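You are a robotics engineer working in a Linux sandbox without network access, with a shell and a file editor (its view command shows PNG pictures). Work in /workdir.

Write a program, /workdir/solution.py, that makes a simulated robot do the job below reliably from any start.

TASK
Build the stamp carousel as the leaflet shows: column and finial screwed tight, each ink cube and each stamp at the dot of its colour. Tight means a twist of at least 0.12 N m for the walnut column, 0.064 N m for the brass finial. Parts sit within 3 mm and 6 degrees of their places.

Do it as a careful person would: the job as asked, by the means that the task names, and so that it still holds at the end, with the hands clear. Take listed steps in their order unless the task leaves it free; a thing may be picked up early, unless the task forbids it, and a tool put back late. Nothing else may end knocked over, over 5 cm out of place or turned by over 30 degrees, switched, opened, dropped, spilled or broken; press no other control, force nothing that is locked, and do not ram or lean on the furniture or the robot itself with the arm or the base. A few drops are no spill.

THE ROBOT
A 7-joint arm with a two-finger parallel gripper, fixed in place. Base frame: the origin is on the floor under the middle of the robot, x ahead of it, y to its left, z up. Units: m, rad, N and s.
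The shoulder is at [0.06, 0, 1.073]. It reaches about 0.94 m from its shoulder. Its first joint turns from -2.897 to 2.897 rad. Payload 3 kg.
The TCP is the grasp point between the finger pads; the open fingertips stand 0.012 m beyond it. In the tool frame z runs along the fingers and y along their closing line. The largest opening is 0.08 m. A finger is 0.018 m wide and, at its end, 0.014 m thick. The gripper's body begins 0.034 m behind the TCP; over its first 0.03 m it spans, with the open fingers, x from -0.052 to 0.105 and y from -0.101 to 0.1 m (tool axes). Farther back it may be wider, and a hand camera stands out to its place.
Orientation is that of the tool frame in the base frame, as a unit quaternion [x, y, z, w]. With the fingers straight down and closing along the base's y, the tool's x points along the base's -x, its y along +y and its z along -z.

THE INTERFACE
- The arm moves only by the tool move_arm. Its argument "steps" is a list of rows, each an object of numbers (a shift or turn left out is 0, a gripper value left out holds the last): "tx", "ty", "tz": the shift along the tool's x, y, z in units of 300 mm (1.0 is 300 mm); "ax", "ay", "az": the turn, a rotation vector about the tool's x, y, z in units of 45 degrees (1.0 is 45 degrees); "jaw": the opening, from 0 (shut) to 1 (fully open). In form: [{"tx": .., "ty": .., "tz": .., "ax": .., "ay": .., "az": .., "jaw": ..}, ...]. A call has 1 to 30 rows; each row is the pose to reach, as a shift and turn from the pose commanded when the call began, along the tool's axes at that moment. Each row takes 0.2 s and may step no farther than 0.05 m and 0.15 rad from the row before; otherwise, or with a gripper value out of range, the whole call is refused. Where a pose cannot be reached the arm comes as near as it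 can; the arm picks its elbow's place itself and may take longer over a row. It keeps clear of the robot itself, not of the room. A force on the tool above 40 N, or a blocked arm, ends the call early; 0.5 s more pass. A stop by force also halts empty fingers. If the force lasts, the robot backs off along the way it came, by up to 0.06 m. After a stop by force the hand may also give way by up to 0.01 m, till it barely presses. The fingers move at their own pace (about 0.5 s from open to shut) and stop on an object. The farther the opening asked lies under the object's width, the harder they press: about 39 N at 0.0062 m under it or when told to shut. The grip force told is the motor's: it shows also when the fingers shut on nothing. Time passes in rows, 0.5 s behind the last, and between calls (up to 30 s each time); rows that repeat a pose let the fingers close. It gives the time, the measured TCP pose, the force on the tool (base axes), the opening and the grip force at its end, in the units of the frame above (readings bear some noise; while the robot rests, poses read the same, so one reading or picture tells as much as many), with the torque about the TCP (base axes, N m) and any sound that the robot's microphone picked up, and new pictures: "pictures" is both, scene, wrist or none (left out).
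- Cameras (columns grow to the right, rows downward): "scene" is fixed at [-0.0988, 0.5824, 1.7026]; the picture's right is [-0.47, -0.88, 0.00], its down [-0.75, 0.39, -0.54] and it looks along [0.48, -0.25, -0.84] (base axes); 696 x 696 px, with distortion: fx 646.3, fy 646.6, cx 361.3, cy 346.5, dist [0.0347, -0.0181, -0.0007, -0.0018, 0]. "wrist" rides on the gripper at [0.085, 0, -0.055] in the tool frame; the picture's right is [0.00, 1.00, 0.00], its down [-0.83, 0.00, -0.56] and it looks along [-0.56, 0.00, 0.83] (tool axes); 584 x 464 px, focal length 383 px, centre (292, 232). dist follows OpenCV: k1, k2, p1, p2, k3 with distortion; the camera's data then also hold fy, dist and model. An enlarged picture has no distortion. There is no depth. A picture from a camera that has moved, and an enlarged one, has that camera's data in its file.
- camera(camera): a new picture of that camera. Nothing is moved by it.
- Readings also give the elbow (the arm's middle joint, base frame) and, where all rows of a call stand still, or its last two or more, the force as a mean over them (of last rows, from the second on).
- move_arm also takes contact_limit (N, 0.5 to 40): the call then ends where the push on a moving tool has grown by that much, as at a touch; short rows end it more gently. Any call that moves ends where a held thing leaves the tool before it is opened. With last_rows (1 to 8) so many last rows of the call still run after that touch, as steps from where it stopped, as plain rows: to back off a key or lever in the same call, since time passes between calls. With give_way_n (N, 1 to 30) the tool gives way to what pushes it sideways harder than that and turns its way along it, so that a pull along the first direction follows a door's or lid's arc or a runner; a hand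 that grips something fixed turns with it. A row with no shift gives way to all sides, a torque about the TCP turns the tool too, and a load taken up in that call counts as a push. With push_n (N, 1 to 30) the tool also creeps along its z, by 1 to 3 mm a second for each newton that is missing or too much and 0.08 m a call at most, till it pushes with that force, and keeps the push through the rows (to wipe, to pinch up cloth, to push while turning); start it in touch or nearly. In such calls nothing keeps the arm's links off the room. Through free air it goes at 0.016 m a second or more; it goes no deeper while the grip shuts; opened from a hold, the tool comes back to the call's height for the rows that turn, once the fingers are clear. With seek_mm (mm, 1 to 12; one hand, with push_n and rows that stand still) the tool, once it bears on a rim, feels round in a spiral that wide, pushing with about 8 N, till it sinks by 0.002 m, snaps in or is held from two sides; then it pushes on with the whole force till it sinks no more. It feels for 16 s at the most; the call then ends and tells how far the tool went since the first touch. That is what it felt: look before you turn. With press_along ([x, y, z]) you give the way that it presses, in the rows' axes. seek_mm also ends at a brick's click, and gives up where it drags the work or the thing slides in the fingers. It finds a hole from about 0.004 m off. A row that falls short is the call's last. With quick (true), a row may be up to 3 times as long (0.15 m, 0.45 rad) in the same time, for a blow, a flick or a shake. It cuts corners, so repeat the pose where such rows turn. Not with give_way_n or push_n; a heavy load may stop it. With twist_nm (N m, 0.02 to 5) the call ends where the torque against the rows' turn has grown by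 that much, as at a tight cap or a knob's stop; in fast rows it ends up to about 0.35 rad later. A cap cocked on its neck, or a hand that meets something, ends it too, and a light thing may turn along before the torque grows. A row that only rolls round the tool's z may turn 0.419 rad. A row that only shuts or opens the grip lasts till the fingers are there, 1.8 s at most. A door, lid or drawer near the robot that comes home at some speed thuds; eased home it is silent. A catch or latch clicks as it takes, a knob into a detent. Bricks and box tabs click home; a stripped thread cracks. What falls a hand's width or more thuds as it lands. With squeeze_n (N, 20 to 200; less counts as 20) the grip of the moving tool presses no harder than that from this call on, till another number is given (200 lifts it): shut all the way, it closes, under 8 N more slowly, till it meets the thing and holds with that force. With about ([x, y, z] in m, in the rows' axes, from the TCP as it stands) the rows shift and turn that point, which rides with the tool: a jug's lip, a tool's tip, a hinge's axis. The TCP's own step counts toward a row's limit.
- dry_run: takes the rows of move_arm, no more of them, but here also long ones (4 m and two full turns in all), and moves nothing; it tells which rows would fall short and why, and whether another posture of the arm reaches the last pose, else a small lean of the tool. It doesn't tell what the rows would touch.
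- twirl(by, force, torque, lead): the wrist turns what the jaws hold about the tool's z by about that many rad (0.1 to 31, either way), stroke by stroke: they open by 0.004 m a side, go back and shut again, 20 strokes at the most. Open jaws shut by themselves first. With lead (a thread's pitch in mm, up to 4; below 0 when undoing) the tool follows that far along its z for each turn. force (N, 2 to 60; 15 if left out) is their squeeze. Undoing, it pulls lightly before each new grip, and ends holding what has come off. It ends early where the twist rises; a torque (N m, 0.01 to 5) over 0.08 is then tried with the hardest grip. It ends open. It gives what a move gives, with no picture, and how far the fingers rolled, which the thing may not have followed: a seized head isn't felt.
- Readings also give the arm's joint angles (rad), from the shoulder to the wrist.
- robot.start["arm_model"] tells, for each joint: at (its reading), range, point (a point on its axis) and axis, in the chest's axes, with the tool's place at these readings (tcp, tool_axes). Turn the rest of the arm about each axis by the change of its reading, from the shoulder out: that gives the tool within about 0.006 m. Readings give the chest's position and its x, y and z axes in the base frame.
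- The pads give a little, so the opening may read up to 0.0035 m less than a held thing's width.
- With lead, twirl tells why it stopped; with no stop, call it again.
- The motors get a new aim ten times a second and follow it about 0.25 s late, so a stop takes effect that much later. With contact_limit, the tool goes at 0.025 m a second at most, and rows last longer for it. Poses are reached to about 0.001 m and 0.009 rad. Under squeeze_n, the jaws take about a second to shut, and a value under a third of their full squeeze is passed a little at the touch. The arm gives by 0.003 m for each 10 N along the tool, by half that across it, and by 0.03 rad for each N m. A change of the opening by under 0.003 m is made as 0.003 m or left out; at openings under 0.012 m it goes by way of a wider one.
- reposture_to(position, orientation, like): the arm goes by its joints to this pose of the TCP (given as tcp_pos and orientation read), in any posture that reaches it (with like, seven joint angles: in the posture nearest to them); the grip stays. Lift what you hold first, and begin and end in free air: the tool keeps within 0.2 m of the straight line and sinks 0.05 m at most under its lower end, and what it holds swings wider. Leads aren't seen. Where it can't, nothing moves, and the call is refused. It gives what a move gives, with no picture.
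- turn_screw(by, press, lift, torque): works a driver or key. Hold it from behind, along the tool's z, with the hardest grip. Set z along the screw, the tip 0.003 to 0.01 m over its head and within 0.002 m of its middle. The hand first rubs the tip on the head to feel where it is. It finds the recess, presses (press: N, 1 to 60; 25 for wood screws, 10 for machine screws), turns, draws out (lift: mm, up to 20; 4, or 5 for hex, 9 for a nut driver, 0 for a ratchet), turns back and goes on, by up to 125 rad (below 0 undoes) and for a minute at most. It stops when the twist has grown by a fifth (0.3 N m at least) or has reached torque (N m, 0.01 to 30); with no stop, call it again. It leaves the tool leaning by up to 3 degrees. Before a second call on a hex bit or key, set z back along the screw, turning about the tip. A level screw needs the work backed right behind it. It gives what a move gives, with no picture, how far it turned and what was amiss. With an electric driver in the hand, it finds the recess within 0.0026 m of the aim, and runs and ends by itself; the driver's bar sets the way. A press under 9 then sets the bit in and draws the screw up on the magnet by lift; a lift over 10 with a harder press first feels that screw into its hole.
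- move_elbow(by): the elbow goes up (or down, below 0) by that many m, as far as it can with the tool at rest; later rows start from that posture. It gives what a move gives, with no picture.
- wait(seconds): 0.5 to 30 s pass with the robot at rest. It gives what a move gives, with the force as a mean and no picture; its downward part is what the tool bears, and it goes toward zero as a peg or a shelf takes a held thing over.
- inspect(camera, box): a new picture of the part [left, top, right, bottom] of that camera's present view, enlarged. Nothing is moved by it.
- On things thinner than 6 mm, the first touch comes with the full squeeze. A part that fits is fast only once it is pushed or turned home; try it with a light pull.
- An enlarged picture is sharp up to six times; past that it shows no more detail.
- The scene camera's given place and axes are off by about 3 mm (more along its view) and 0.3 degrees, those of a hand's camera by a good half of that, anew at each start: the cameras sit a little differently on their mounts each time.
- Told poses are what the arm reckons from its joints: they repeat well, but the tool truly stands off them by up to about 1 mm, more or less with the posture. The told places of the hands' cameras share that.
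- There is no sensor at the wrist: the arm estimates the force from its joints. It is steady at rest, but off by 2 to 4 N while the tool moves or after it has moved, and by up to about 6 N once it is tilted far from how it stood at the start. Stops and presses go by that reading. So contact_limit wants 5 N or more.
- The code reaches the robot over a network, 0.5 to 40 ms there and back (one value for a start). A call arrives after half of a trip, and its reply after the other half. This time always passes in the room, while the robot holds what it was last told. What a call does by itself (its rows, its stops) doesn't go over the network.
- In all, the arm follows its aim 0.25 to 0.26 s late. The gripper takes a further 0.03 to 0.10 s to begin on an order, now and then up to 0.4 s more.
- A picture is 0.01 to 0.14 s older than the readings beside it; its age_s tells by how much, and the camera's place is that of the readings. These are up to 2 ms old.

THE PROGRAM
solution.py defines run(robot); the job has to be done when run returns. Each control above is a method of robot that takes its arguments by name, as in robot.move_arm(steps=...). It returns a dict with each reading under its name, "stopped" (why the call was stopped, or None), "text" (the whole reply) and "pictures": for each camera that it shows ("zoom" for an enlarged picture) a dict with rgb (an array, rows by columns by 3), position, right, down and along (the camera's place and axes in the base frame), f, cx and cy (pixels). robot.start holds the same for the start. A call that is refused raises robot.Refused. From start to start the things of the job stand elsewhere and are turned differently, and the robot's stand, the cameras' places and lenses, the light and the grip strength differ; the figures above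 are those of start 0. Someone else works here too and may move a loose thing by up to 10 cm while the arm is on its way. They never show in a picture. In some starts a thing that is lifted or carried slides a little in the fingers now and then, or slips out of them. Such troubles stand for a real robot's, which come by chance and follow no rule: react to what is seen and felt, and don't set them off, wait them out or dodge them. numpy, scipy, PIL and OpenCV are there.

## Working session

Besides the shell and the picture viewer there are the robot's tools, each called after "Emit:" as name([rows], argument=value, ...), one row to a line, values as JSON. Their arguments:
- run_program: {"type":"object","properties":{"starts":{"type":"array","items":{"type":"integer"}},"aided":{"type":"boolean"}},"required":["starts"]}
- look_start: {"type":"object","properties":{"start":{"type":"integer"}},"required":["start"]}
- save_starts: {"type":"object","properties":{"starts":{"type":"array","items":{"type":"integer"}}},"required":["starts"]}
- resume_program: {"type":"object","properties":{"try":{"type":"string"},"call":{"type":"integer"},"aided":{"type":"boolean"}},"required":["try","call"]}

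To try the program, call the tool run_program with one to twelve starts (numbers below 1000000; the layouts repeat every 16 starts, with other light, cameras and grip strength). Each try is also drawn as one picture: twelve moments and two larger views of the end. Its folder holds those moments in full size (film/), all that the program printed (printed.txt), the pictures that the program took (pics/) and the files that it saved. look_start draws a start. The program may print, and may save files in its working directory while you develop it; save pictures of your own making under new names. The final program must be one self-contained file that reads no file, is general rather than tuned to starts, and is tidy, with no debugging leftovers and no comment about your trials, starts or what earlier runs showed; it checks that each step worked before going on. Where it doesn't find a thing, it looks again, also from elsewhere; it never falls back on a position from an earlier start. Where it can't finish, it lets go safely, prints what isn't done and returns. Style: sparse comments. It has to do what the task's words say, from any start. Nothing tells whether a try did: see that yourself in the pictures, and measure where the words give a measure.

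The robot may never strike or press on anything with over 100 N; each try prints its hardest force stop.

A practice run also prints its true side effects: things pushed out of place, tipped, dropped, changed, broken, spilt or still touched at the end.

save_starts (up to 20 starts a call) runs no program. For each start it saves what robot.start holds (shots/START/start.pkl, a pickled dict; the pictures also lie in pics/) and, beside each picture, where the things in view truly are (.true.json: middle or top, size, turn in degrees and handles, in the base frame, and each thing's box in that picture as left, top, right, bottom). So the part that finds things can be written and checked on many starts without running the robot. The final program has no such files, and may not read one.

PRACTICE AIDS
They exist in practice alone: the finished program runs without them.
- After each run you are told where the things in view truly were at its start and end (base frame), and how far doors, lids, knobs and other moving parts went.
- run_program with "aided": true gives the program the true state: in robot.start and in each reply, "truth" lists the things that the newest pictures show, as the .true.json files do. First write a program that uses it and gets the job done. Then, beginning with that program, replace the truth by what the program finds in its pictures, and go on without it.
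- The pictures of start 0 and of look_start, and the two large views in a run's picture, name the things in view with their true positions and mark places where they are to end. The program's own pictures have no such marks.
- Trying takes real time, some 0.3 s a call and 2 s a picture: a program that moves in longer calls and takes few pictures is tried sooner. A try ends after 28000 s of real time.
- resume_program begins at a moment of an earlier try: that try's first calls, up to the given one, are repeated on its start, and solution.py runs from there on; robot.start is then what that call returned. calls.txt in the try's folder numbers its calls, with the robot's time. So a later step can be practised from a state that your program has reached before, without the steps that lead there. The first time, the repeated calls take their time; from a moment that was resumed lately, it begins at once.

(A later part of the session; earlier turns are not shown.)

```bash
cd /workdir/dev; cat src/c_vision.py
```

```text
# ---------------------------------------------------------------- pictures

MAT_TINT = np.array([0.58, 1.0, 1.0])
ANY = (-9, 9)
COLOURS = {  # ranges of hue, saturation and brightness (against the picture's median)
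    "red": [((-12, 12), (0.45, 9), ANY)],
    "orange": [((14, 30), (0.62, 9), ANY)],
    "yellow": [((44, 60), (0.55, 9), ANY)],
    "green": [((92, 141), (0.27, 9), ANY)],
    "blue": [((202, 234), (0.38, 9), ANY)],
    "purple": [((248, 297), (0.26, 9), ANY)],
    "pink": [((322, 369), (0.19, 0.53), ANY)],
    "black": [(None, (-9, 0.19), (-9, 0.95))],
    "brass": [((32, 47), (0.58, 9), ANY), ((47, 110), (0.45, 9), (-9, 0.7))],
    "walnut": [((12, 31), (0.28, 0.6), ANY), ((10, 80), (0.12, 0.6), (-9, 0.45))],
    "teal": [((152, 200), (0.22, 0.7), ANY)],
}


def within(values, low, high, soft):
    return np.clip(np.minimum(values - low, high - values) / soft + 0.5, 0, 1)


def blur(image, sigma):
    return cv2.GaussianBlur(image, (0, 0), sigma)


def sample(image, pixels):
    flat = pixels.reshape(len(pixels), -1, 2).astype(np.float32)
    values = cv2.remap(image, flat, None, cv2.INTER_LINEAR)
    return values.reshape(pixels.shape[:-1] + image.shape[2:])


class Camera:
    """What is learnt about a camera: its white balance, and how it truly sits on its mount."""

    def __init__(self, name, size):
        self.name, self.size = name, size
        self.gains = np.ones(3)
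        self.correction = Pose(np.zeros(3))

    def balance(self, view):
        mat = (view.likeness("teal") > 0.9) & (view.brightness > 0.6)
        if mat.sum() > 2000:
            colour = np.median(view.rgb[mat], axis=0)
            self.gains = self.gains * MAT_TINT * colour[1] / colour


class View:
    def __init__(self, picture, camera, fingers=None, scale=1.0):
        self.picture, self.camera, self.fingers = picture, camera, fingers
        self.told = Pose(picture["position"], np.column_stack([picture[k] for k in ("right", "down", "along")]))
        rgb = picture["rgb"]
        if scale != 1:
            rgb = cv2.resize(rgb, None, fx=scale, fy=scale, interpolation=cv2.INTER_AREA)
        self.f = picture["f"] * scale
        self.centre = np.array([picture["cx"], picture["cy"]]) * scale - 0.5
        self.rgb = blur((rgb * camera.gains).astype(np.float32), 0.8)
        self.hue, self.saturation, value = cv2.split(cv2.cvtColor(self.rgb / 255, cv2.COLOR_RGB2HSV))
        self.brightness = value / max(np.median(value), 0.1)
        self.cache = {}
        self.clear = np.ones(rgb.shape[:2], np.float32)
        if fingers:
            self.clear -= self.silhouette(*fingers, grow=1.2 * MM)

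    @property
    def pose(self):
        return self.told @ self.camera.correction

    def project(self, points):
        local = self.pose.local(points)
        return local[..., :2] / np.maximum(local[..., 2:], 0.01) * self.f + self.centre

    def on_plane(self, pixels, z):
        pose, flat = self.pose, (pixels - self.centre) / self.f
        rays = np.concatenate([flat, np.ones_like(flat[..., :1])], axis=-1) @ pose.R.T
        return pose.p + rays * (z - pose.p[2]) / np.minimum(rays[..., 2:], -0.05)

    def pixel_size(self, point):
        return norm(point - self.told.p) / self.f

    def shows(self, points):
        return sample(self.clear, self.project(points)) > 0.9

    def reduced(self, point, pixel_size=1.1 * MM):
        scale = 1 / max(1, round(pixel_size / self.pixel_size(point)))
        if scale not in self.cache:
            self.cache[scale] = self if scale == 1 else View(self.picture, self.camera, self.fingers, scale)
        return self.cache[scale]

    def silhouette(self, pieces, pose, grow=0.0):
        mask = np.zeros(self.hue.shape, np.uint8)
        for piece in pieces:
            points = pose.place(piece)
            if self.pose.local(points)[:, 2].min() > 0.01:
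                hull = cv2.convexHull(np.round(self.project(points) * 8).astype(np.int32))
                cv2.fillConvexPoly(mask, hull, 1, shift=3)
                if grow:
                    width = int(2 * grow / self.pixel_size(points.mean(0))) + 1
                    cv2.polylines(mask, [hull], True, 1, width, shift=3)
        return mask

    def likeness(self, colour):
        if colour not in self.cache:
            self.cache[colour] = 0
            for hues, saturations, brightness in COLOURS[colour]:
                match = within(self.saturation, *saturations, 0.1) * within(self.brightness, *brightness, 0.15)
                if hues:
                    half = (hues[1] - hues[0]) / 2
                    match *= within(wrap(self.hue - hues[0] - half, 360), -half, half, 5)
                self.cache[colour] = np.maximum(self.cache[colour], match * self.clear).astype(np.float32)
        return self.cache[colour]

    def edge_strength(self, pixels, normals):
        """Contrast across the normals; changes of colour count more than those a shadow could make."""
        if "edges" not in self.cache:
            tint = unit(blur(self.rgb, 3))
            light = norm(blur(self.rgb, 6), axis=2, keepdims=True) + 40
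            slopes = [cv2.Sobel(self.rgb, cv2.CV_32F, k, 1 - k) / 8 / light for k in (1, 0)]
            gx, gy = [4 * g - 3 * (g * tint).sum(2, keepdims=True) * tint for g in slopes]
            self.cache["edges"] = np.dstack([(a * b).sum(2) * self.clear for a, b in ((gx, gx), (gx, gy), (gy, gy))])
        xx, xy, yy = np.moveaxis(sample(self.cache["edges"], pixels), -1, 0)
        x, y = normals[:, :1], normals[:, 1:]
        across = xx * x * x + 2 * xy * x * y + yy * y * y
        return np.sqrt(np.maximum(across - 2 * (xx + yy - across), 0))


# ---------------------------------------------------------------- matching shapes to pictures

CLEAR_EDGE = 0.06


def hidden_by(others, points, eye):
    hidden = np.zeros(len(points), bool)
    if len(points):
        middle = points.mean(0)
        sight, spread = unit(middle - eye), norm(points - middle, axis=1).max()
        for other in others:
            if norm(np.cross(other.middle - eye, sight)) < other.shape.radius + spread:
                hidden |= other.shape.hides(other.pose.local(points), other.pose.local(eye))
    return hidden


def outline(view, shape, pose, others):
    """Visible points of the shape's edges, with the directions across them in space and in the picture."""
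    eye = pose.local(view.pose.p)
    spacing = max(shape.radius / 22, 2.5 * view.pixel_size(pose.p))
    rims = []
    for piece in shape.pieces:
        hull = cv2.convexHull(view.project(pose.place(piece)).astype(np.float32), returnPoints=False)
        rims.append(along_line(closed(piece[hull[:, 0]]), spacing))
    points, tangents = (np.vstack(x) for x in zip(*rims))
    across = unit(np.cross(tangents, points - eye))
    free = ~shape.hides(points + 0.7 * MM * across + 3 * MM * unit(points - eye), eye, 0)
    creases, tangents = shape.creases
    seen = ~shape.hides(creases, eye)
    points = pose.place(np.vstack([points[free], creases[seen]]))
    across = np.vstack([across[free], unit(np.cross(tangents, creases - eye))[seen]]) @ pose.R.T
    keep = view.shows(points) & ~hidden_by(others, points, view.pose.p)
    points, across = points[keep], across[keep]
    return points, across, unit(view.project(points + MM * across) - view.project(points))


def nearest_edges(view, points, across, normals, reach):
    """For each point, how far across it the likeliest edge lies, and how clear that is."""
    pixel = view.pixel_size(points.mean(0))
    reach = max(reach, 2 * pixel)
    steps = np.linspace(-reach, reach, 2 * int(reach / pixel / 0.7) + 1)
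    strength = view.edge_strength(view.project(points[:, None] + steps[:, None] * across[:, None]), normals)
    before, peak, after = strength[:, :-2], strength[:, 1:-1], strength[:, 2:]
    clarity = np.where((peak > before) & (peak >= after), peak ** 2 / (peak ** 2 + CLEAR_EDGE ** 2), 0)
    best = np.arange(len(points)), (clarity * np.sqrt(peak) * np.exp(-1.5 * (steps[1:-1] / reach) ** 2)).argmax(1)
    fraction = (after - before)[best] / (2 * (2 * peak - before - after)[best].clip(1e-9))
    return steps[1:-1][best[1]] + fraction.clip(-1, 1) * (steps[1] - steps[0]), clarity[best]


def fit(shape, pose, views, others, slack, frame=None, reaches=(4, 3, 2, 1.2, 0.7), mount_slack=None):
    """Draws the shape onto its edges in the views. Slack tells how freely it may shift and turn in the frame."""
    frame = frame or Pose(pose.p)
    start = frame.inverse() @ pose
    firmness = np.diag(1 / np.r_[slack, mount_slack if mount_slack is not None else []] ** 2)
    total = np.zeros(len(firmness))
    for reach in np.array(reaches) * MM:
        rows, found = [], []
        for view in views:
            points, across, normals = outline(view, shape, pose, others)
            if len(points) < 8:
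                continue
            row = [across @ frame.R, np.cross(points - frame.place(total[:3]), across) @ frame.R]
            if mount_slack is not None:
                row += [-across @ view.pose.R, -np.cross(points - view.pose.p, across) @ view.pose.R]
            rows.append(np.hstack(row))
            noise = np.full(len(points), 0.12 * MM + 0.4 * view.pixel_size(pose.p))
            found.append(np.c_[np.column_stack(nearest_edges(view, points, across, normals, reach)), noise])
        if not rows:
            break
        J, (offset, clarity, noise) = np.vstack(rows), np.vstack(found).T
        step = np.zeros(len(total))
        for width in (0.7, 0.5, 0.35, 0.25, 0.25, 0.25):
            miss = (offset - J @ step) / np.maximum(width * reach, noise)
            weighted = J.T * clarity / (1 + miss ** 2) ** 2 / (3 * noise) ** 2
            step = np.linalg.solve(weighted @ J + firmness, weighted @ offset - firmness @ total)
        total += step
        pose = frame @ Pose(total[:3], turn(total[3:6])) @ start
        if mount_slack is not None:
            camera = views[0].camera
            camera.correction = camera.correction @ Pose(step[6:9], turn(step[9:]))
    return pose


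def edge_match(shape, pose, view, others):
    """The share of the shape's edges that the view bears out, and how many points tell so."""
    points, across, normals = outline(view, shape, pose, others)
    if len(points) < 8:
        return 0.0, 0
    offset, clarity = nearest_edges(view, points, across, normals, 1.2 * MM)
    tolerance = 0.4 * MM + 0.6 * view.pixel_size(pose.p)
    return np.mean(clarity * np.exp(-0.5 * (offset / tolerance) ** 2)), len(points)


def spread_pixels(mask, count=50):
    pixels = cv2.findNonZero(mask)
    return np.zeros((0, 2)) if pixels is None else pixels[np.linspace(0, len(pixels) - 1, count).astype(int), 0]


def rough_match(part, pose, views, others, shifts):
    """How well edges and colour agree with the part at each shift of the pose."""
    middle = pose.place(part.shape.middle)
    edges, colours, weight = np.zeros(len(shifts)), np.zeros(len(shifts)), 0.3
    for view in views:
        view = view.reduced(middle)
        points, _, normals = outline(view, part.shape, pose, others)
        if len(points) < 8:
            continue
        share = view.shows(pose.place(part.shape.corners)).mean()
        moved = view.project(middle + shifts) - view.project(middle)
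        some = slice(None, None, len(points) // 70 + 1)
        strength = view.edge_strength(view.project(points[some])[:, None] + moved, normals[some])
        edges += share * np.mean(strength / (strength + CLEAR_EDGE), axis=0)
        for colour, pieces in part.paint:
            inside = view.silhouette(pieces, pose)
            for sign, mask in ((1, inside), (-1, view.silhouette(pieces, pose, 5 * MM) - inside)):
                pixels = spread_pixels(mask)
                if len(pixels):
                    likeness = sample(view.likeness(colour), pixels[:, None] + moved).mean(0)
                    colours += sign * share * likeness / len(part.paint)
        weight += share
    return edges / weight, colours / weight


def shift_grid(span, step, heights=(0,)):
    line = np.arange(-round(span / step), round(span / step) + 1) * step
    return np.array(list(itertools.product(line, line, heights)))


def colour_spots(view, colour, z, size, count):
    """Pixels at which a patch of that colour and about that size stands out."""
    sigma = size / view.pixel_size(view.on_plane(view.centre, z))
    likeness = view.likeness(colour)
    spots = blur(likeness, 0.6 * sigma) - blur(likeness, 1.8 * sigma)
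    width = int(3 * sigma) | 1
    rows, columns = np.nonzero((spots == cv2.dilate(spots, np.ones((width, width)))) & (spots > 0.07))
    order = np.argsort(-spots[rows, columns])[:count]
    return np.c_[columns, rows][order].astype(float)


def poses_from_dots(view, dots, z, stretch=0.06):
    """Level poses, best first, that lay a pattern of coloured dots (at about height z) onto the view."""
    spots = {colour: view.on_plane(colour_spots(view, colour, z, 8 * MM, 7), z) @ [1, 1j, 0] for colour in dots}
    pattern = {colour: place @ [1, 1j, 0] for colour, place in dots.items()}
    ranked = []
    for a, b in itertools.combinations(dots, 2):
        for p, q in itertools.product(spots[a], spots[b]):
            twist = (q - p) / (pattern[b] - pattern[a])
            if abs(abs(twist) - 1) > stretch:
                continue
            centre = p - twist * pattern[a]
            misses = [abs(spots[c] - centre - twist * pattern[c]).min(initial=1) for c in dots]
            votes = np.exp(-0.5 * (np.array(misses) / (3 * MM)) ** 2).sum()
            if votes > 2.4:
                eye = view.pose.p
                place = eye + (np.array([centre.real, centre.imag, z]) - eye) / abs(twist)
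                ranked.append((votes, Pose(place - Z * dots[a][2], turn(Z * np.angle(twist)))))
    return [pose for _, pose in sorted(ranked, key=lambda entry: -entry[0])]
```

```bash
cd /workdir/dev; cat src/d_bench.py
```

```text
# ---------------------------------------------------------------- the parts and the bench

FOOT_DOTS = {colour: np.array([x, y, 12.6]) * MM for colour, (x, y) in zip(("blue", "black", "red", "green"), RECESSES)}
WHEEL_DOTS = {colour: 34 * MM * level(-k * np.pi / 3) + 5.2 * MM * Z
              for k, colour in enumerate(("green", "yellow", "orange", "pink", "purple", "blue"))}
CUBE_ORDER = ("black", "blue", "green", "red")
STAMP_ORDER = ("yellow", "orange", "pink", "purple", "blue", "green")
UPRIGHT, ON_SIDE, UPSIDE_DOWN = range(3)
SIDE_TILT = {"cube": np.pi / 2, "finial": np.pi / 2, "column": np.pi / 2, "stamp": 1.66}
LANDMARKS = {"cube": (16,), "finial": (13,), "column": (5, 35, 65, 95), "stamp": (10, 55)}
FREE = np.array([30 * MM, 30 * MM, 5 * MM, 0.2, 0.2, 0.5])
LEVEL = np.array([30 * MM, 30 * MM, 3 * MM, 1e-4, 1e-4, 0.5])


def rest_of(pose):
    return UPRIGHT if pose.tilt < 0.8 else ON_SIDE if pose.tilt < 2.4 else UPSIDE_DOWN


def merit(found):
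    return found[0] + 0.6 * found[1]


def is_wrong_way_round(pose, views):
    """The finial's ends look alike, but for the dark hole in the lower one."""
    evidence = 0
    for view, (height, sign) in itertools.product(views, ((0, -1), (21, 1))):
        facing = sign * pose.axis @ unit(view.pose.p - pose.p)
        hole, face = pose.place(ring(1.5, height) * MM), pose.place(ring(6, height) * MM)
        if facing > 0.25 and view.shows(face).all():
            hole, face = (np.median(sample(view.brightness, view.project(points))) for points in (hole, face))
            evidence += sign * facing * np.clip(0.8 - hole / max(face, 0.01), -0.2, 0.2)
    return evidence > 0


class Part:
    def __init__(self, kind, colour=None, dots=None):
        self.kind, self.colour, self.dots = kind, colour, dots
        self.name = f"{colour} {kind}" if colour else kind
        self.shape = SHAPES[kind]
        self.pose = None
        self.placed = False
        if dots:
            self.paint = [(c, [ring(9, 0) * MM + place]) for c, place in dots.items()]
        else:
            self.paint = [(colour, self.shape.pieces[:{"cube": 1, "column": 3}.get(kind)])]

    @property
    def middle(self):
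        return self.pose.place(self.shape.middle)

    def resting(self, rest, yaw, spot):
        """Its pose when it rests in that way with its middle over the spot."""
        R = turn(Z * yaw) @ turn(Y * (0, SIDE_TILT.get(self.kind), np.pi)[rest])
        p = spot - R @ self.shape.middle
        return Pose([p[0], p[1], spot[2] - (self.shape.corners @ R[2]).min()], R)

    def yaws(self, rest):
        if rest == ON_SIDE:
            return np.arange(20) * np.pi / 10
        return np.arange(6) * np.pi / 12 if self.kind == "cube" else [0.0]


class Bench:
    """Where the board and the parts are believed to be."""

    def __init__(self, shoulder):
        self.shoulder = shoulder
        self.board = None
        self.foot, self.wheel = Part("foot", dots=FOOT_DOTS), Part("wheel", dots=WHEEL_DOTS)
        self.column, self.finial, self.peg = Part("column", "walnut"), Part("finial", "brass"), Part("peg")
        self.cubes = [Part("cube", colour) for colour in CUBE_ORDER]
        self.stamps = [Part("stamp", colour) for colour in STAMP_ORDER]
        self.parts = [self.foot, self.wheel, *self.stamps, *self.cubes, self.column, self.finial]

    def others(self, *excepted):
        return [part for part in self.parts + [self.peg] if part.pose and part not in excepted]

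    def fitted(self):
        return [part for part in self.parts if part.placed]

    def hangs(self, part):
        """Whether it is a stamp whose neck is in a notch of the mounted wheel."""
        if part.kind != "stamp" or not self.wheel.placed:
            return False
        x, y, z = self.wheel.pose.local(part.pose.p)
        return np.hypot(x, y) < 0.085 and -0.05 < z < -0.02

    def map_board(self, views, z=None):
        """Lays a rectangle round the teal mat; without a height, the mat's width tells it."""
        plane = views[0].pose.p[2] - 1 if z is None else z
        points = []
        for view in views:
            mat = cv2.morphologyEx((view.likeness("teal") > 0.5).astype(np.uint8), cv2.MORPH_OPEN, np.ones((5, 5)))
            outlines = cv2.findContours(mat, cv2.RETR_EXTERNAL, cv2.CHAIN_APPROX_SIMPLE)[0]
            large = [line[:, 0] for line in outlines if cv2.contourArea(line) > 0.012 * mat.size]
            points += [view.on_plane(line.astype(float), plane)[:, :2] for line in large]
        if not points:
            raise Trouble("the board is not in view")
        centre, sides, angle = cv2.minAreaRect(np.vstack(points).astype(np.float32))
        centre = np.r_[centre, plane]
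        if z is None:
            centre += (views[0].pose.p - centre) * (1 - 2 * MAT_HALF_WIDTH / min(sides))
        yaw = np.radians(angle) + (np.pi / 2 if sides[1] > sides[0] else 0)
        if level(yaw + np.pi / 2) @ (centre - self.shoulder) < 0:
            yaw += np.pi
        self.board = Pose(centre, turn(Z * yaw))

    def inset(self, points):
        """How far inside the board's edge the points lie."""
        return (BOARD_HALF - abs(self.board.local(points)[..., :2])).min(-1)

    def ground(self, point):
        z = self.board.p[2] - BOARD_THICKNESS * (self.inset(point) < 0)
        if self.foot.pose and abs(self.foot.pose.local(point)[:2]).max() < 0.072:
            z = self.foot.pose.p[2] + FOOT_TOP
        return np.array([point[0], point[1], z])

    def is_plausible(self, part, pose):
        middle = pose.place(part.shape.middle)
        if self.inset(middle) < -0.2 or self.board.local(middle)[1] > LEAFLET_FRONT:
            return False
        core = pose.place(part.shape.middle + 0.5 * (part.shape.corners - part.shape.middle))
        return all(np.mean(other.shape.gap(other.pose.local(core)) < 0) < 0.3 for other in self.others(part, self.peg))

    def settle(self, part, pose, views, slack=FREE):
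        """Fits the part to the views; if it stands about level, it is taken to be level."""
        others = self.others(part, self.peg)
        pose = fit(part.shape, pose, views, others, slack, Pose(pose.place(part.shape.middle)))
        if part is self.finial and is_wrong_way_round(pose, views):
            pose = pose.turned(pose.R[:, 1] * np.pi, pose.place(10.2 * MM * Z))
            pose = fit(part.shape, pose, views, others, slack, Pose(pose.place(part.shape.middle)))
        for up in (Z, -Z):
            if angle_between(pose.axis, up) < 0.06:
                pose = pose.turned(swing(pose.axis, up), pose.place(part.shape.middle))
                pose = fit(part.shape, pose, views, others, LEVEL, reaches=(1.2, 0.7))
        return pose

    def quality(self, part, pose, views):
        """How well the views bear out the part's edges and its colour there."""
        others = self.others(part, self.peg)
        shares, counts = np.array([edge_match(part.shape, pose, view, others) for view in views]).T
        colour = max(rough_match(part, pose, [view], others, np.zeros((1, 3)))[1][0] for view in views)
        return shares @ counts / (counts.sum() + 10), colour

    def best_of(self, part, guesses, views, shifts, keep=3):
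        others = self.others(part, self.peg)
        ranked = []
        for pose in guesses:
            scores = sum(rough_match(part, pose, views, others, shifts))
            ranked.append((scores.max(), pose + shifts[scores.argmax()]))
        best = (0, 0, None)
        for _, pose in sorted(ranked, key=lambda entry: -entry[0])[:keep]:
            pose = self.settle(part, pose, views)
            edges, colour = self.quality(part, pose, views)
            if self.is_plausible(part, pose):
                best = max(best, (edges, colour, pose), key=merit)
        return best

    def guesses(self, part, views, rest):
        if part.dots:
            heights = [self.board.p[2]] + ([part.pose.p[2]] if part.placed else [])
            poses = [pose for view in views for z in heights for pose in poses_from_dots(view, part.dots, z + 0.01)[:2]]
            return poses if rest == UPRIGHT else []
        poses = []
        for view in views:
            spots = [pixel for pixel in colour_spots(view, part.colour, self.board.p[2], 12 * MM, 12)
                     if self.is_unexplained(part, view, pixel)]
            for pixel, yaw, height in itertools.product(spots[:3], part.yaws(rest), LANDMARKS[part.kind]):
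                pose = part.resting(rest, yaw, self.ground(view.on_plane(pixel, self.board.p[2] + 0.02)))
                mark = pose.place(Z * height * MM)
                pose = pose + (view.on_plane(pixel, mark[2]) - mark)
                pose = part.resting(rest, yaw, self.ground(pose.place(part.shape.middle)))
                if not any(norm(pose.p - p.p) < 8 * MM and norm(pose.R - p.R) < 0.01 for p in poses):
                    poses.append(pose)
        return [pose for pose in poses if self.is_plausible(part, pose)]

    def is_unexplained(self, part, view, pixel):
        point = view.on_plane(pixel, self.board.p[2])
        if self.inset(point) < -0.25 or self.board.local(point)[1] > LEAFLET_FRONT + 0.05:
            return False
        for other in self.others(part, self.peg):
            if other.dots:
                dots = other.pose.place(np.array(list(other.dots.values())))
                if norm(view.on_plane(pixel, dots[0, 2]) - dots, axis=1).min() < 8 * MM:
                    return False
            elif other.shape.hides(other.pose.local(point[None]), other.pose.local(view.pose.p))[0]:
                return False
        return True

    def search(self, part, views):
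        """Looks for the part anywhere in the views; tells whether it was found."""
        shifts = shift_grid(12 * MM, 2 * MM)
        best = (0, 0, None)
        for rest in (UPRIGHT, UPSIDE_DOWN, ON_SIDE):
            if rest != UPSIDE_DOWN or part.kind == "cube":
                best = max(best, self.best_of(part, self.guesses(part, views, rest), views, shifts), key=merit)
            if merit(best) > 0.8:
                break
        return self.accept(part, best, 0.3)

    def remeasure(self, part, views, span=6 * MM):
        """Looks for the part close to where it is believed to be; tells whether it was found."""
        shifts = shift_grid(span, 1.5 * MM, np.array([-6, -3, 0, 3, 6]) * MM)
        best = self.best_of(part, [part.pose], views, shifts)
        if not part.dots and (best[0] < 0.62 or best[2].tilt > 0.01):
            leans = [part.pose.turned(0.27 * level(k * np.pi / 3), part.middle) for k in range(6)]
            leans.append(part.pose.turned(swing(part.pose.axis, Z), part.middle))
            best = max(best, self.best_of(part, leans, views, shifts), key=merit)
        return self.accept(part, best, 0.45)

    def accept(self, part, found, least):
        edges, colour, pose = found
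        if edges < least or colour < 0.15:
            return False
        self.update(part, pose)
        return True

    def update(self, part, pose):
        """Notes a new pose; the parts already fitted go along with the foot, the hanging stamps with the wheel."""
        riders = self.parts if part is self.foot else self.stamps if part is self.wheel else []
        for rider in riders:
            if rider.placed and rider is not part:
                rider.pose = pose @ part.pose.inverse() @ rider.pose
        part.pose = pose
```

```bash
cd /workdir/dev; cat src/e_plan.py
```

```text
# ---------------------------------------------------------------- planning

GRIPS = {  # heights along a part's axis at which it may be gripped, with its width there; the first serves to fit it
    "cube": ((14, 32), (9, 32)), "finial": ((8, 26), (13, 26)), "wheel": ((14, 30),),
    "stamp": ((53, 24), (7, 32), (30, 10)), "column": ((104, 12), (75, 22), (45, 22))}
SETTLES_FROM = {"cube": 0.2, "finial": 0.2, "wheel": 0.03, "stamp": 0.06, "column": 0.05}
GRIP_DEPTH, JAW_ROOM, HOVER = 7 * MM, 13 * MM, 60 * MM


class Grasp:
    def __init__(self, part, height, width, around, pitch):
        self.style = (height, pitch)
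        self.width = width * MM
        self.opening = self.width + JAW_ROOM
        R = turn(Z * around) @ turn(Y * pitch) @ tool_down(0)
        depth = GRIP_DEPTH + 2 * MM * abs(np.sin(2 * pitch))
        self.hand = Pose(Z * height * MM - depth * R[:, 2], R)
        self.tool = part.pose @ self.hand
        self.hover = self.tool + -HOVER * self.tool.axis
        self.lean = angle_between(self.tool.axis, -Z)
        self.is_straight = pitch == 0 and height == GRIPS[part.kind][0][0]


class Planner:
    def __init__(self, bench, arm):
        self.bench, self.arm = bench, arm

    def is_free(self, tool, opening, margin, close=(), load=None):
        """Whether the hand, and its load (a part and its pose in the hand), keep clear of everything."""
        bench = self.bench
        boxes = np.array(HAND_BODY + finger_blocks(opening)) * MM
        corners = tool.place(boxes.reshape(-1, 3))
        x, y, z = bench.board.local(corners).T
        z = z + BOARD_THICKNESS * (bench.inset(corners) < -3 * MM)
        if z.min() < 2 * MM or np.any((y > LEAFLET_FRONT + 0.45 * z) & (z < 0.29)):
            return False
        skin = None
        if load:
            skin = (tool @ load[1]).place(load[0].shape.skin)
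        for part in bench.others(load and load[0]):
            if norm(part.middle - tool.p) > part.shape.radius + 0.2:
                continue
            room = 1.5 * MM if part in close else margin
            points = tool.local(part.pose.place(part.shape.skin))
            outside = np.maximum(boxes[:, :1] - points, points - boxes[:, -1:]).clip(0)
            if norm(outside, axis=2).min() < room:
                return False
            points = corners if skin is None or part in close else np.vstack([corners, skin])
            points = points[norm(points - part.middle, axis=1) < part.shape.radius + room]
            if len(points) and part.shape.gap(part.pose.local(points)).min() < 0.7 * room:
                return False
        return True

    def can_stand(self, tool, opening, margin=10 * MM, load=None):
        return self.is_free(tool, opening, margin, (), load) and self.arm.chain.solve(tool) is not None

    def can_work(self, tool, retreat, opening, margin, close=(), load=None):
        """Whether the tool can get to a pose along a straight line, and back."""
        close = (self.bench.foot, self.bench.wheel, *close)
        return (all(self.is_free(tool + retreat * t, opening, margin, close, load) for t in (0, 0.25, 0.5, 1))
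                and all(self.arm.chain.solve(tool + retreat * t) is not None for t in (0, 1)))

    def awkwardness(self, tool):
        """How far the wrist is rolled from the middle of its range."""
        return abs(wrap(lean_and_yaw(tool.R)[1] - self.arm.chain.bearing(tool.p) - 3.9))

    def route(self, goal, opening, load):
        """Up, across and down, no higher than need be."""
        start, chain = self.arm.pose, self.arm.chain
        joints = chain.solve(goal)
        roll = 0 if joints is None else joints[6] - self.arm.joints[6]
        hint = wrap(chain.bearing(goal.p) - chain.bearing(start.p)) - roll
        for z in max(start.p[2], goal.p[2]) + np.arange(0, 0.25, 0.015):
            a, b = (pose + Z * (z - pose.p[2]) for pose in (start, goal))
            way = glide(a, b, hint, shift=0.02, angle=0.2)[:-1]
            if all(self.is_free(pose, opening, 14 * MM, (), load) for pose in way):
                break
        shift = 0.03 if load else 0.045
        legs = [glide(start, a, shift=shift), glide(a, b, hint, shift), glide(b, goal, shift=shift)]
        return [leg for leg, rise in zip(legs, (z - start.p[2], 1, z - goal.p[2])) if rise > 2 * MM]

    def grasps(self, part, straight):
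        """Ways to grip the part as it lies, the plainest first."""
        if part.kind == "cube":
            arounds = np.arange(4) * np.pi / 2
        else:
            arounds = heading(part.pose.R[2]) + np.arange(24) * np.pi / 12
        pitches = [0] if straight else np.radians(np.arange(-176, 184, 4))
        grips = GRIPS[part.kind][:1 if straight else None]
        ranked = []
        for (rank, (height, width)), around in itertools.product(enumerate(grips), arounds):
            roll = abs(part.pose.R[2] @ level(around + np.pi / 2))
            for pitch in pitches if roll < 0.5 else ():
                if part.pose.R[2] @ (np.cos(pitch) * Z + np.sin(pitch) * level(around)) > 0.55:
                    grasp = Grasp(part, height, width, around, pitch)
                    ranked.append((grasp.lean + 2 * roll + 0.3 * rank + 0.1 * self.awkwardness(grasp.tool), grasp))
        return [grasp for _, grasp in sorted(ranked, key=lambda entry: entry[0])]

    def can_take(self, part, grasp, margin):
        return self.can_work(grasp.tool, grasp.hover.p - grasp.tool.p, grasp.opening, margin, [part])

    def straight_grasp(self, part, liking=None):
        if rest_of(part.pose) != UPRIGHT:
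            return None
        grasps = self.grasps(part, straight=True)
        if liking:
            grasps.sort(key=lambda grasp: norm(grasp.tool.R - liking.tool.R) > 0.3)
        return next((grasp for margin in (8 * MM, 4 * MM) for grasp in grasps if self.can_take(part, grasp, margin)),
                    None)

    def free_spots(self, part):
        """Places on the mat with room all round, at a handy reach."""
        bench = self.bench
        spots = bench.board.place(block(np.arange(-0.32, 0.33, 0.02), np.arange(-0.08, 0.09, 0.02), [0]))
        room = np.full(len(spots), 0.1)
        for other in bench.others(part):
            skin = other.pose.place(other.shape.skin[::4])
            room = np.minimum(room, norm(spots[:, None, :2] - skin[:, :2], axis=2).min(1))
        reach = norm((spots - bench.shoulder)[:, :2], axis=1)
        cost = 0.1 * norm(spots - part.middle, axis=1) + 2 * (abs(reach - 0.56) - 0.13).clip(0) - room
        return [spots[i] for i in np.argsort(cost) if room[i] > 35 * MM][:24]

    def set_down_stance(self, part, hand, rest, opening):
        """The tool's pose over a spot at the origin that leaves the part nearest to that rest, and how near."""
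        held = hand.inverse()
        aim = 0 if rest == UPRIGHT else SIDE_TILT.get(part.kind, np.inf)
        tools = [Pose(np.zeros(3), tool_down(0) @ turn(Y * pitch)) for pitch in np.radians(np.arange(-60, 61))]
        for miss, tool in sorted(((abs((t @ held).tilt - aim), t) for t in tools), key=lambda entry: entry[0]):
            if miss > SETTLES_FROM[part.kind]:
                break
            pose = tool @ held
            tool = tool + -np.r_[pose.place(part.shape.middle)[:2], pose.place(part.shape.corners)[:, 2].min()]
            if tool.place(np.vstack(HAND_BODY + finger_blocks(opening)) * MM)[:, 2].min() > 2.5 * MM:
                return tool, miss
        return None, np.inf

    def can_stand_up(self, part, pose, opening):
        """Whether the hand could come slantwise at the top end of a part lying there."""
        R = tool_down(heading(pose.axis) + np.pi) @ turn(Y * 0.87)
        tool = Pose(pose.place(Z * GRIPS[part.kind][0][0] * MM) - 0.015 * R[:, 2], R)
        return self.can_work(tool, -tool.axis * 1.3 * HOVER, opening, 20 * MM, (), (part, tool.inverse() @ pose))

    def set_down(self, part, hand, rest, opening, spots):
        stance, _ = self.set_down_stance(part, hand, rest, opening)
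        if stance is None:
            return None
        load = (part, hand.inverse())
        for choosy, spot in itertools.product((True, False) if rest == ON_SIDE else (False,), spots):
            for tool in sorted((Pose(spot, turn(Z * k * np.pi / 6)) @ stance for k in range(12)), key=self.awkwardness):
                if (not choosy or self.can_stand_up(part, tool @ load[1], opening)) and all(
                        self.can_work(tool, way * HOVER, opening, 10 * MM, (), load) for way in (Z, -tool.axis)):
                    return tool
        return None

    def removal(self, part):
        """A grasp, and the rest to leave the part in, that bring it nearer to standing within easy reach."""
        spots = self.free_spots(part)
        grasps = self.grasps(part, straight=False)
        styles = {grasp.style: grasp for grasp in grasps}
        for rest in (UPRIGHT, ON_SIDE):
            misses = {style: self.set_down_stance(part, grasp.hand, rest, grasp.opening)[1]
                      for style, grasp in styles.items()}
            usable = sorted((g for g in grasps if misses[g.style] < 1), key=lambda g: int(misses[g.style] / 0.07))
            for margin, grasp in itertools.product((8 * MM, 4 * MM), usable):
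                if misses[grasp.style] < 1 and self.can_take(part, grasp, margin):
                    if self.set_down(part, grasp.hand, rest, grasp.opening, spots):
                        return grasp, rest
                    misses[grasp.style] = np.inf
        return None, None
```

```bash
cd /workdir/dev; cat src/f_worker.py
```

```text
# ---------------------------------------------------------------- looking, picking and carrying

IN_HAND = np.array([0.6 * MM, 0.6 * MM, 3 * MM, 0.02, 0.15, 0.03])
MOUNT_SLACK = np.array([2 * MM, 2 * MM, 2 * MM, 0.004, 0.004, 0.004])


class Worker:
    def __init__(self, robot):
        self.robot = robot
        self.arm = Arm(robot)
        self.bench = Bench(self.arm.chain.shoulder)
        self.planner = Planner(self.bench, self.arm)
        pictures = robot.start["pictures"]
        self.wrist, self.scene = (Camera(name, np.array(pictures[name]["rgb"].shape[1::-1]))
                                  for name in ("wrist", "scene"))
        self.lens = View(pictures["wrist"], self.wrist)
        self.mount = self.arm.pose.inverse() @ self.lens.told
        self.held = self.grasp = self.in_hand = None
        self.lost = set()

    @property
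    def load(self):
        return self.held and (self.held, self.in_hand)

    def look(self, point=None, radius=None):
        """A picture from the hand; enlarged, if a point is given."""
        if point is None:
            picture = self.robot.camera(camera="wrist")["pictures"]["wrist"]
        else:
            size, local = self.wrist.size, (self.arm.pose @ self.mount).local(point)
            half = np.round(size * np.clip(radius * self.lens.f / local[2] / size[1], 1 / 12, 1 / 2))
            centre = np.round(np.clip(local[:2] / local[2] * self.lens.f + self.lens.centre, half, size - half))
            box = [int(value) for value in (*(centre - half), *(centre + half))]
            picture = self.robot.inspect(camera="wrist", box=box)["pictures"]["zoom"]
        if self.held:
            self.held.pose = self.arm.pose @ self.in_hand
        return View(picture, self.wrist, (finger_shape(self.arm.opening).pieces, self.arm.pose))

    def look_at(self, part):
        return self.look(part.middle, part.shape.radius + 14 * MM)

    def overview(self):
        reply = self.robot.inspect(camera="scene", box=[0, 0, *map(int, self.scene.size)])
        return View(reply["pictures"]["zoom"], self.scene)

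    def viewpoint(self, point, yaw, slants, distance):
        """A tool pose from which the camera looks at the point, at the first of the slants that can be had."""
        for slant in slants:
            R = tool_down(yaw) @ turn(Y * (angle_between(self.mount.axis, Z) - slant))
            tool = Pose(point - R @ (self.mount.axis * distance + self.mount.p), R)
            if self.planner.can_stand(tool, self.arm.opening, 20 * MM, self.load):
                return tool
        return None

    def check(self, stopped=None):
        """Raises if the load has gone, or if the arm was stopped."""
        if self.held and (self.arm.opening < self.grasp.width - 6 * MM or self.arm.grip < 3):
            part, self.held = self.held, None
            part.pose = None
            self.lost.add(part)
            raise Trouble(f"the {part.name} slipped out of the fingers")
        if stopped:
            raise Trouble(stopped)

    def travel(self, goal):
        arm = self.arm
        for leg in self.planner.route(goal, arm.opening, self.load):
            stopped = arm.follow(leg)
            self.check(stopped if stopped != FELL_SHORT else None)
        arm.raise_elbow()
        if norm(arm.pose.p - goal.p) > 5 * MM or norm(arm.pose.R - goal.R) > 0.07:
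            self.check(arm.reposture(goal))

    # ------------------------------------------------------------ finding things

    def sweep(self, along, out=-0.04, yaw=0.0, distance=0.42):
        """Pictures of the bench from above, at places along the board."""
        board, views = self.bench.board, []
        points = [board.place(np.array([x, out, 0])) for x in along]
        if norm(points[-1] - self.arm.pose.p) < norm(points[0] - self.arm.pose.p):
            points.reverse()
        for point in points:
            tools = (self.viewpoint(point, board.yaw - np.pi / 2 + yaw + more, (0.3, 0.45, 0.6, 0.15, 0.75), distance)
                     for more in (0, 0.6, -0.6, 1.2, -1.2))
            tool = next((tool for tool in tools if tool), None)
            if tool:
                self.travel(tool)
                views.append(self.look())
        return views

    def survey(self):
        bench = self.bench
        self.arm.set_jaws(Arm.FULL_OPENING)
        self.scene.balance(self.overview())
        bench.map_board([self.overview()])
        views = self.sweep((-0.27, 0, 0.27))
        self.wrist.balance(views[len(views) // 2])
        views = [View(view.picture, self.wrist, view.fingers) for view in views]
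        poses = [pose for view in views for pose in poses_from_dots(view, FOOT_DOTS, bench.board.p[2] + 0.012, 0.12)]
        if not poses or not bench.accept(bench.foot, bench.best_of(bench.foot, poses[:4], views, np.zeros((1, 3))), 0.3):
            raise Trouble("the foot is not in view")
        bench.map_board(views + [self.overview()], bench.foot.pose.p[2])
        for part in bench.parts[1:]:
            if not bench.search(part, views):
                self.lost.add(part)
        self.calibrate()
        bench.map_board(views + [self.overview()], bench.foot.pose.p[2])
        for part in bench.others(bench.foot, bench.peg):
            part.pose = bench.settle(part, part.pose, views)

    def calibrate(self):
        """Learns how the camera sits on the hand, from pictures of the foot taken all round."""
        foot, views = self.bench.foot, []
        centre = foot.pose.p + Z * FOOT_TOP
        for yaw, slant in ((1.7, 0.6), (2.4, 0.2), (3.1, 0.6), (3.9, 0.9), (4.6, 0.6), (5.3, 0.2), (6.0, 0.6)):
            tools = (self.viewpoint(centre, self.arm.chain.bearing(centre) + yaw, [slant], distance)
                     for distance in (0.23, 0.28, 0.33))
            tool = next((tool for tool in tools if tool), None)
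            if tool:
                self.travel(tool)
                views.append(self.look())
        others = self.bench.others(foot)
        pose = fit(foot.shape, foot.pose, views, others, LEVEL, reaches=(6, 5, 4, 3, 2, 1.2, 0.7), mount_slack=MOUNT_SLACK)
        if len(views) < 3 or min(edge_match(foot.shape, pose, view, others)[0] for view in views) < 0.4:
            self.wrist.correction = Pose(np.zeros(3))
            raise Trouble("the pictures of the foot disagree")
        foot.pose = pose

    def find(self, part):
        """Looks for a part from here, and then from farther and farther afield."""
        self.lost.add(part)
        looks = (lambda: [self.look()],
                 lambda: self.sweep((-0.27, 0, 0.27)),
                 lambda: [self.overview()],
                 lambda: self.sweep((-0.42, -0.14, 0.14, 0.42), 0.06, 0.9, 0.36),
                 lambda: self.sweep((-0.42, -0.14, 0.14, 0.42), -0.1, -0.9, 0.36))
        for look in looks:
            views = look()
            if views and self.bench.search(part, views):
                self.lost.discard(part)
                return
        raise Trouble(f"the {part.name} is nowhere to be seen")

    def look_twice(self, tool, take):
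        """Pictures from a place to the side, and then from the tool pose itself."""
        planner, views = self.planner, []
        sides = [tool.turned(tool.axis * angle, tool.p) for angle in (1, -1, 0.6, -0.6)]
        sides[:2] = sorted(sides[:2], key=planner.awkwardness)
        sides += [tool + (0.04 * Z + 0.07 * level(k * np.pi / 3)) for k in range(6)]
        side = next((pose for pose in sides if planner.can_stand(pose, self.arm.opening)), None)
        for pose in (side, tool) if side else (tool,):
            self.travel(pose)
            views.append(take())
        return views

    # ------------------------------------------------------------ handling things

    def choose_grasp(self, part, liking=None):
        """A grasp, and the rest to set the part down in; no rest, if it can be fitted from that grasp."""
        grasp = self.planner.straight_grasp(part, liking)
        return (grasp, None) if grasp else self.planner.removal(part)

    def fetch(self, part, just_move=False):
        """Takes the part by its proper grip, after standing it up or bringing it nearer if need be."""
        bench = self.bench
        for _ in range(12):
            if part in self.lost:
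                self.find(part)
            grasp, rest = self.choose_grasp(part)
            if not grasp:
                self.make_room(part)
                continue
            self.arm.set_jaws(Arm.FULL_OPENING)
            before = part.middle
            if not bench.remeasure(part, self.look_twice(grasp.hover, lambda: self.look_at(part))):
                self.find(part)
                continue
            grasp, rest = self.planner.removal(part) if just_move else self.choose_grasp(part, grasp)
            if not grasp or norm(part.middle - before) > 8 * MM:
                continue
            self.take(part, grasp)
            if rest is None:
                return
            self.put_aside(rest)
            if just_move:
                return
        raise Trouble(f"the {part.name} cannot be taken")

    def make_room(self, part):
        """Moves the nearest neighbour that can be moved out of the way."""
        neighbours = [other for other in self.bench.others(part, self.bench.foot, self.bench.peg)
                      if not other.placed and norm(other.middle - part.middle) < other.shape.radius + 0.1]
        for other in sorted(neighbours, key=lambda other: norm(other.middle - part.middle)):
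            if self.planner.removal(other)[0]:
                return self.fetch(other, just_move=True)
        self.lost.add(part)
        raise Trouble(f"the hand cannot get at the {part.name}")

    def take(self, part, grasp):
        arm = self.arm
        if norm(arm.pose.p - grasp.hover.p) > 10 * MM or norm(arm.pose.R - grasp.hover.R) > 0.2:
            self.travel(grasp.hover)
        self.check(arm.follow(glide(arm.pose, grasp.hover) * 2, opening=grasp.opening))
        self.check(arm.creep(grasp.tool, limit=8, shift=5 * MM))
        self.check(arm.settle(grasp.tool))
        in_hand = arm.pose.inverse() @ part.pose
        arm.set_jaws(0)
        if not -4.5 * MM < arm.opening - grasp.width < 1.5 * MM:
            self.lost.add(part)
            raise Trouble(f"the fingers did not close on the {part.name}")
        if part is self.bench.column and not self.bench.peg.pose:
            self.bench.peg.pose = part.pose
        self.held, self.grasp, self.in_hand = part, grasp, in_hand
        part.placed = False
        if self.bench.hangs(part):
            self.check(arm.creep(arm.pose + Z * STAMP_LIFT))
            self.check(arm.creep(arm.pose + unit((part.pose.p - self.bench.wheel.pose.p) * [1, 1, 0]) * 0.045))
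        self.check(arm.move(arm.pose + Z * 22 * MM, shift=8 * MM))

    def measure_load(self):
        """Finds how the part sits in the fingers now."""
        part, tool = self.held, self.arm.pose
        part.pose = tool @ self.in_hand
        view = self.look_at(part)
        grip = tool @ Pose(Z * GRIP_DEPTH)

        def fitted(guess):
            pose = fit(part.shape, guess, [view], [], IN_HAND, grip, reaches=(2, 1.2, 0.7, 0.5))
            return edge_match(part.shape, pose, view, [])[0], pose

        best = fitted(part.pose)
        if best[0] < 0.6:
            slides = block(np.arange(-3, 4) * 1.5, [0], np.arange(-2, 14) * 1.2) * MM @ tool.R.T
            ranked = []
            for pitch in np.arange(-12, 13) * 0.04:
                pose = part.pose.turned(tool.R[:, 1] * pitch, grip.p)
                scores = sum(rough_match(part, pose, [view], [], slides))
                ranked.append((scores.max(), pose + slides[scores.argmax()]))
            ranked.sort(key=lambda entry: -entry[0])
            best = max(best, *(fitted(pose) for _, pose in ranked[:3]), key=lambda entry: entry[0])
        if best[0] < 0.3:
            raise Trouble(f"the {part.name} is not as expected in the fingers")
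        part.pose = best[1]
        self.in_hand = tool.inverse() @ part.pose

    def carrying(self, point, yaw):
        """The tool pose, of that yaw, at which the load stands upright on the point."""
        R = tool_down(yaw)
        R = turn(swing(R @ self.in_hand.axis, Z)) @ R
        return Pose(point - R @ self.in_hand.p, R)

    def lower(self, tool, beyond=3 * MM):
        """Goes down to the tool pose till the load touches; tells how far above that pose it did."""
        self.arm.creep(tool + -Z * beyond)
        self.check()
        return self.arm.pose.p[2] - tool.p[2]

    def release(self):
        part, self.held = self.held, None
        part.pose = self.arm.pose @ self.in_hand
        self.arm.set_jaws(self.grasp.opening)

    def withdraw(self, distance=HOVER):
        self.check(self.arm.move(self.arm.pose + -distance * self.arm.pose.axis, shift=0.02))

    def put_aside(self, rest):
        part, planner = self.held, self.planner
        part.pose = self.arm.pose @ self.in_hand
        spots = planner.free_spots(part)
        tool = planner.set_down(part, self.in_hand.inverse(), rest, self.grasp.opening, spots)
        if not tool:
            raise Trouble(f"there is no place to put the {part.name}")
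        self.travel(tool + Z * 20 * MM)
        self.measure_load()
        better = planner.set_down(part, self.in_hand.inverse(), rest, self.grasp.opening, spots) or tool
        if norm(better.p - tool.p) > 15 * MM or norm(better.R - tool.R) > 0.3:
            self.travel(better + Z * 20 * MM)
        self.check(self.arm.move(better + Z * 8 * MM, shift=0.01))
        self.lower(better)
        self.release()
        self.withdraw()
        yaw = part.pose.yaw if rest == UPRIGHT else heading(part.pose.axis)
        part.pose = part.resting(rest, yaw, self.bench.ground(part.middle))
```

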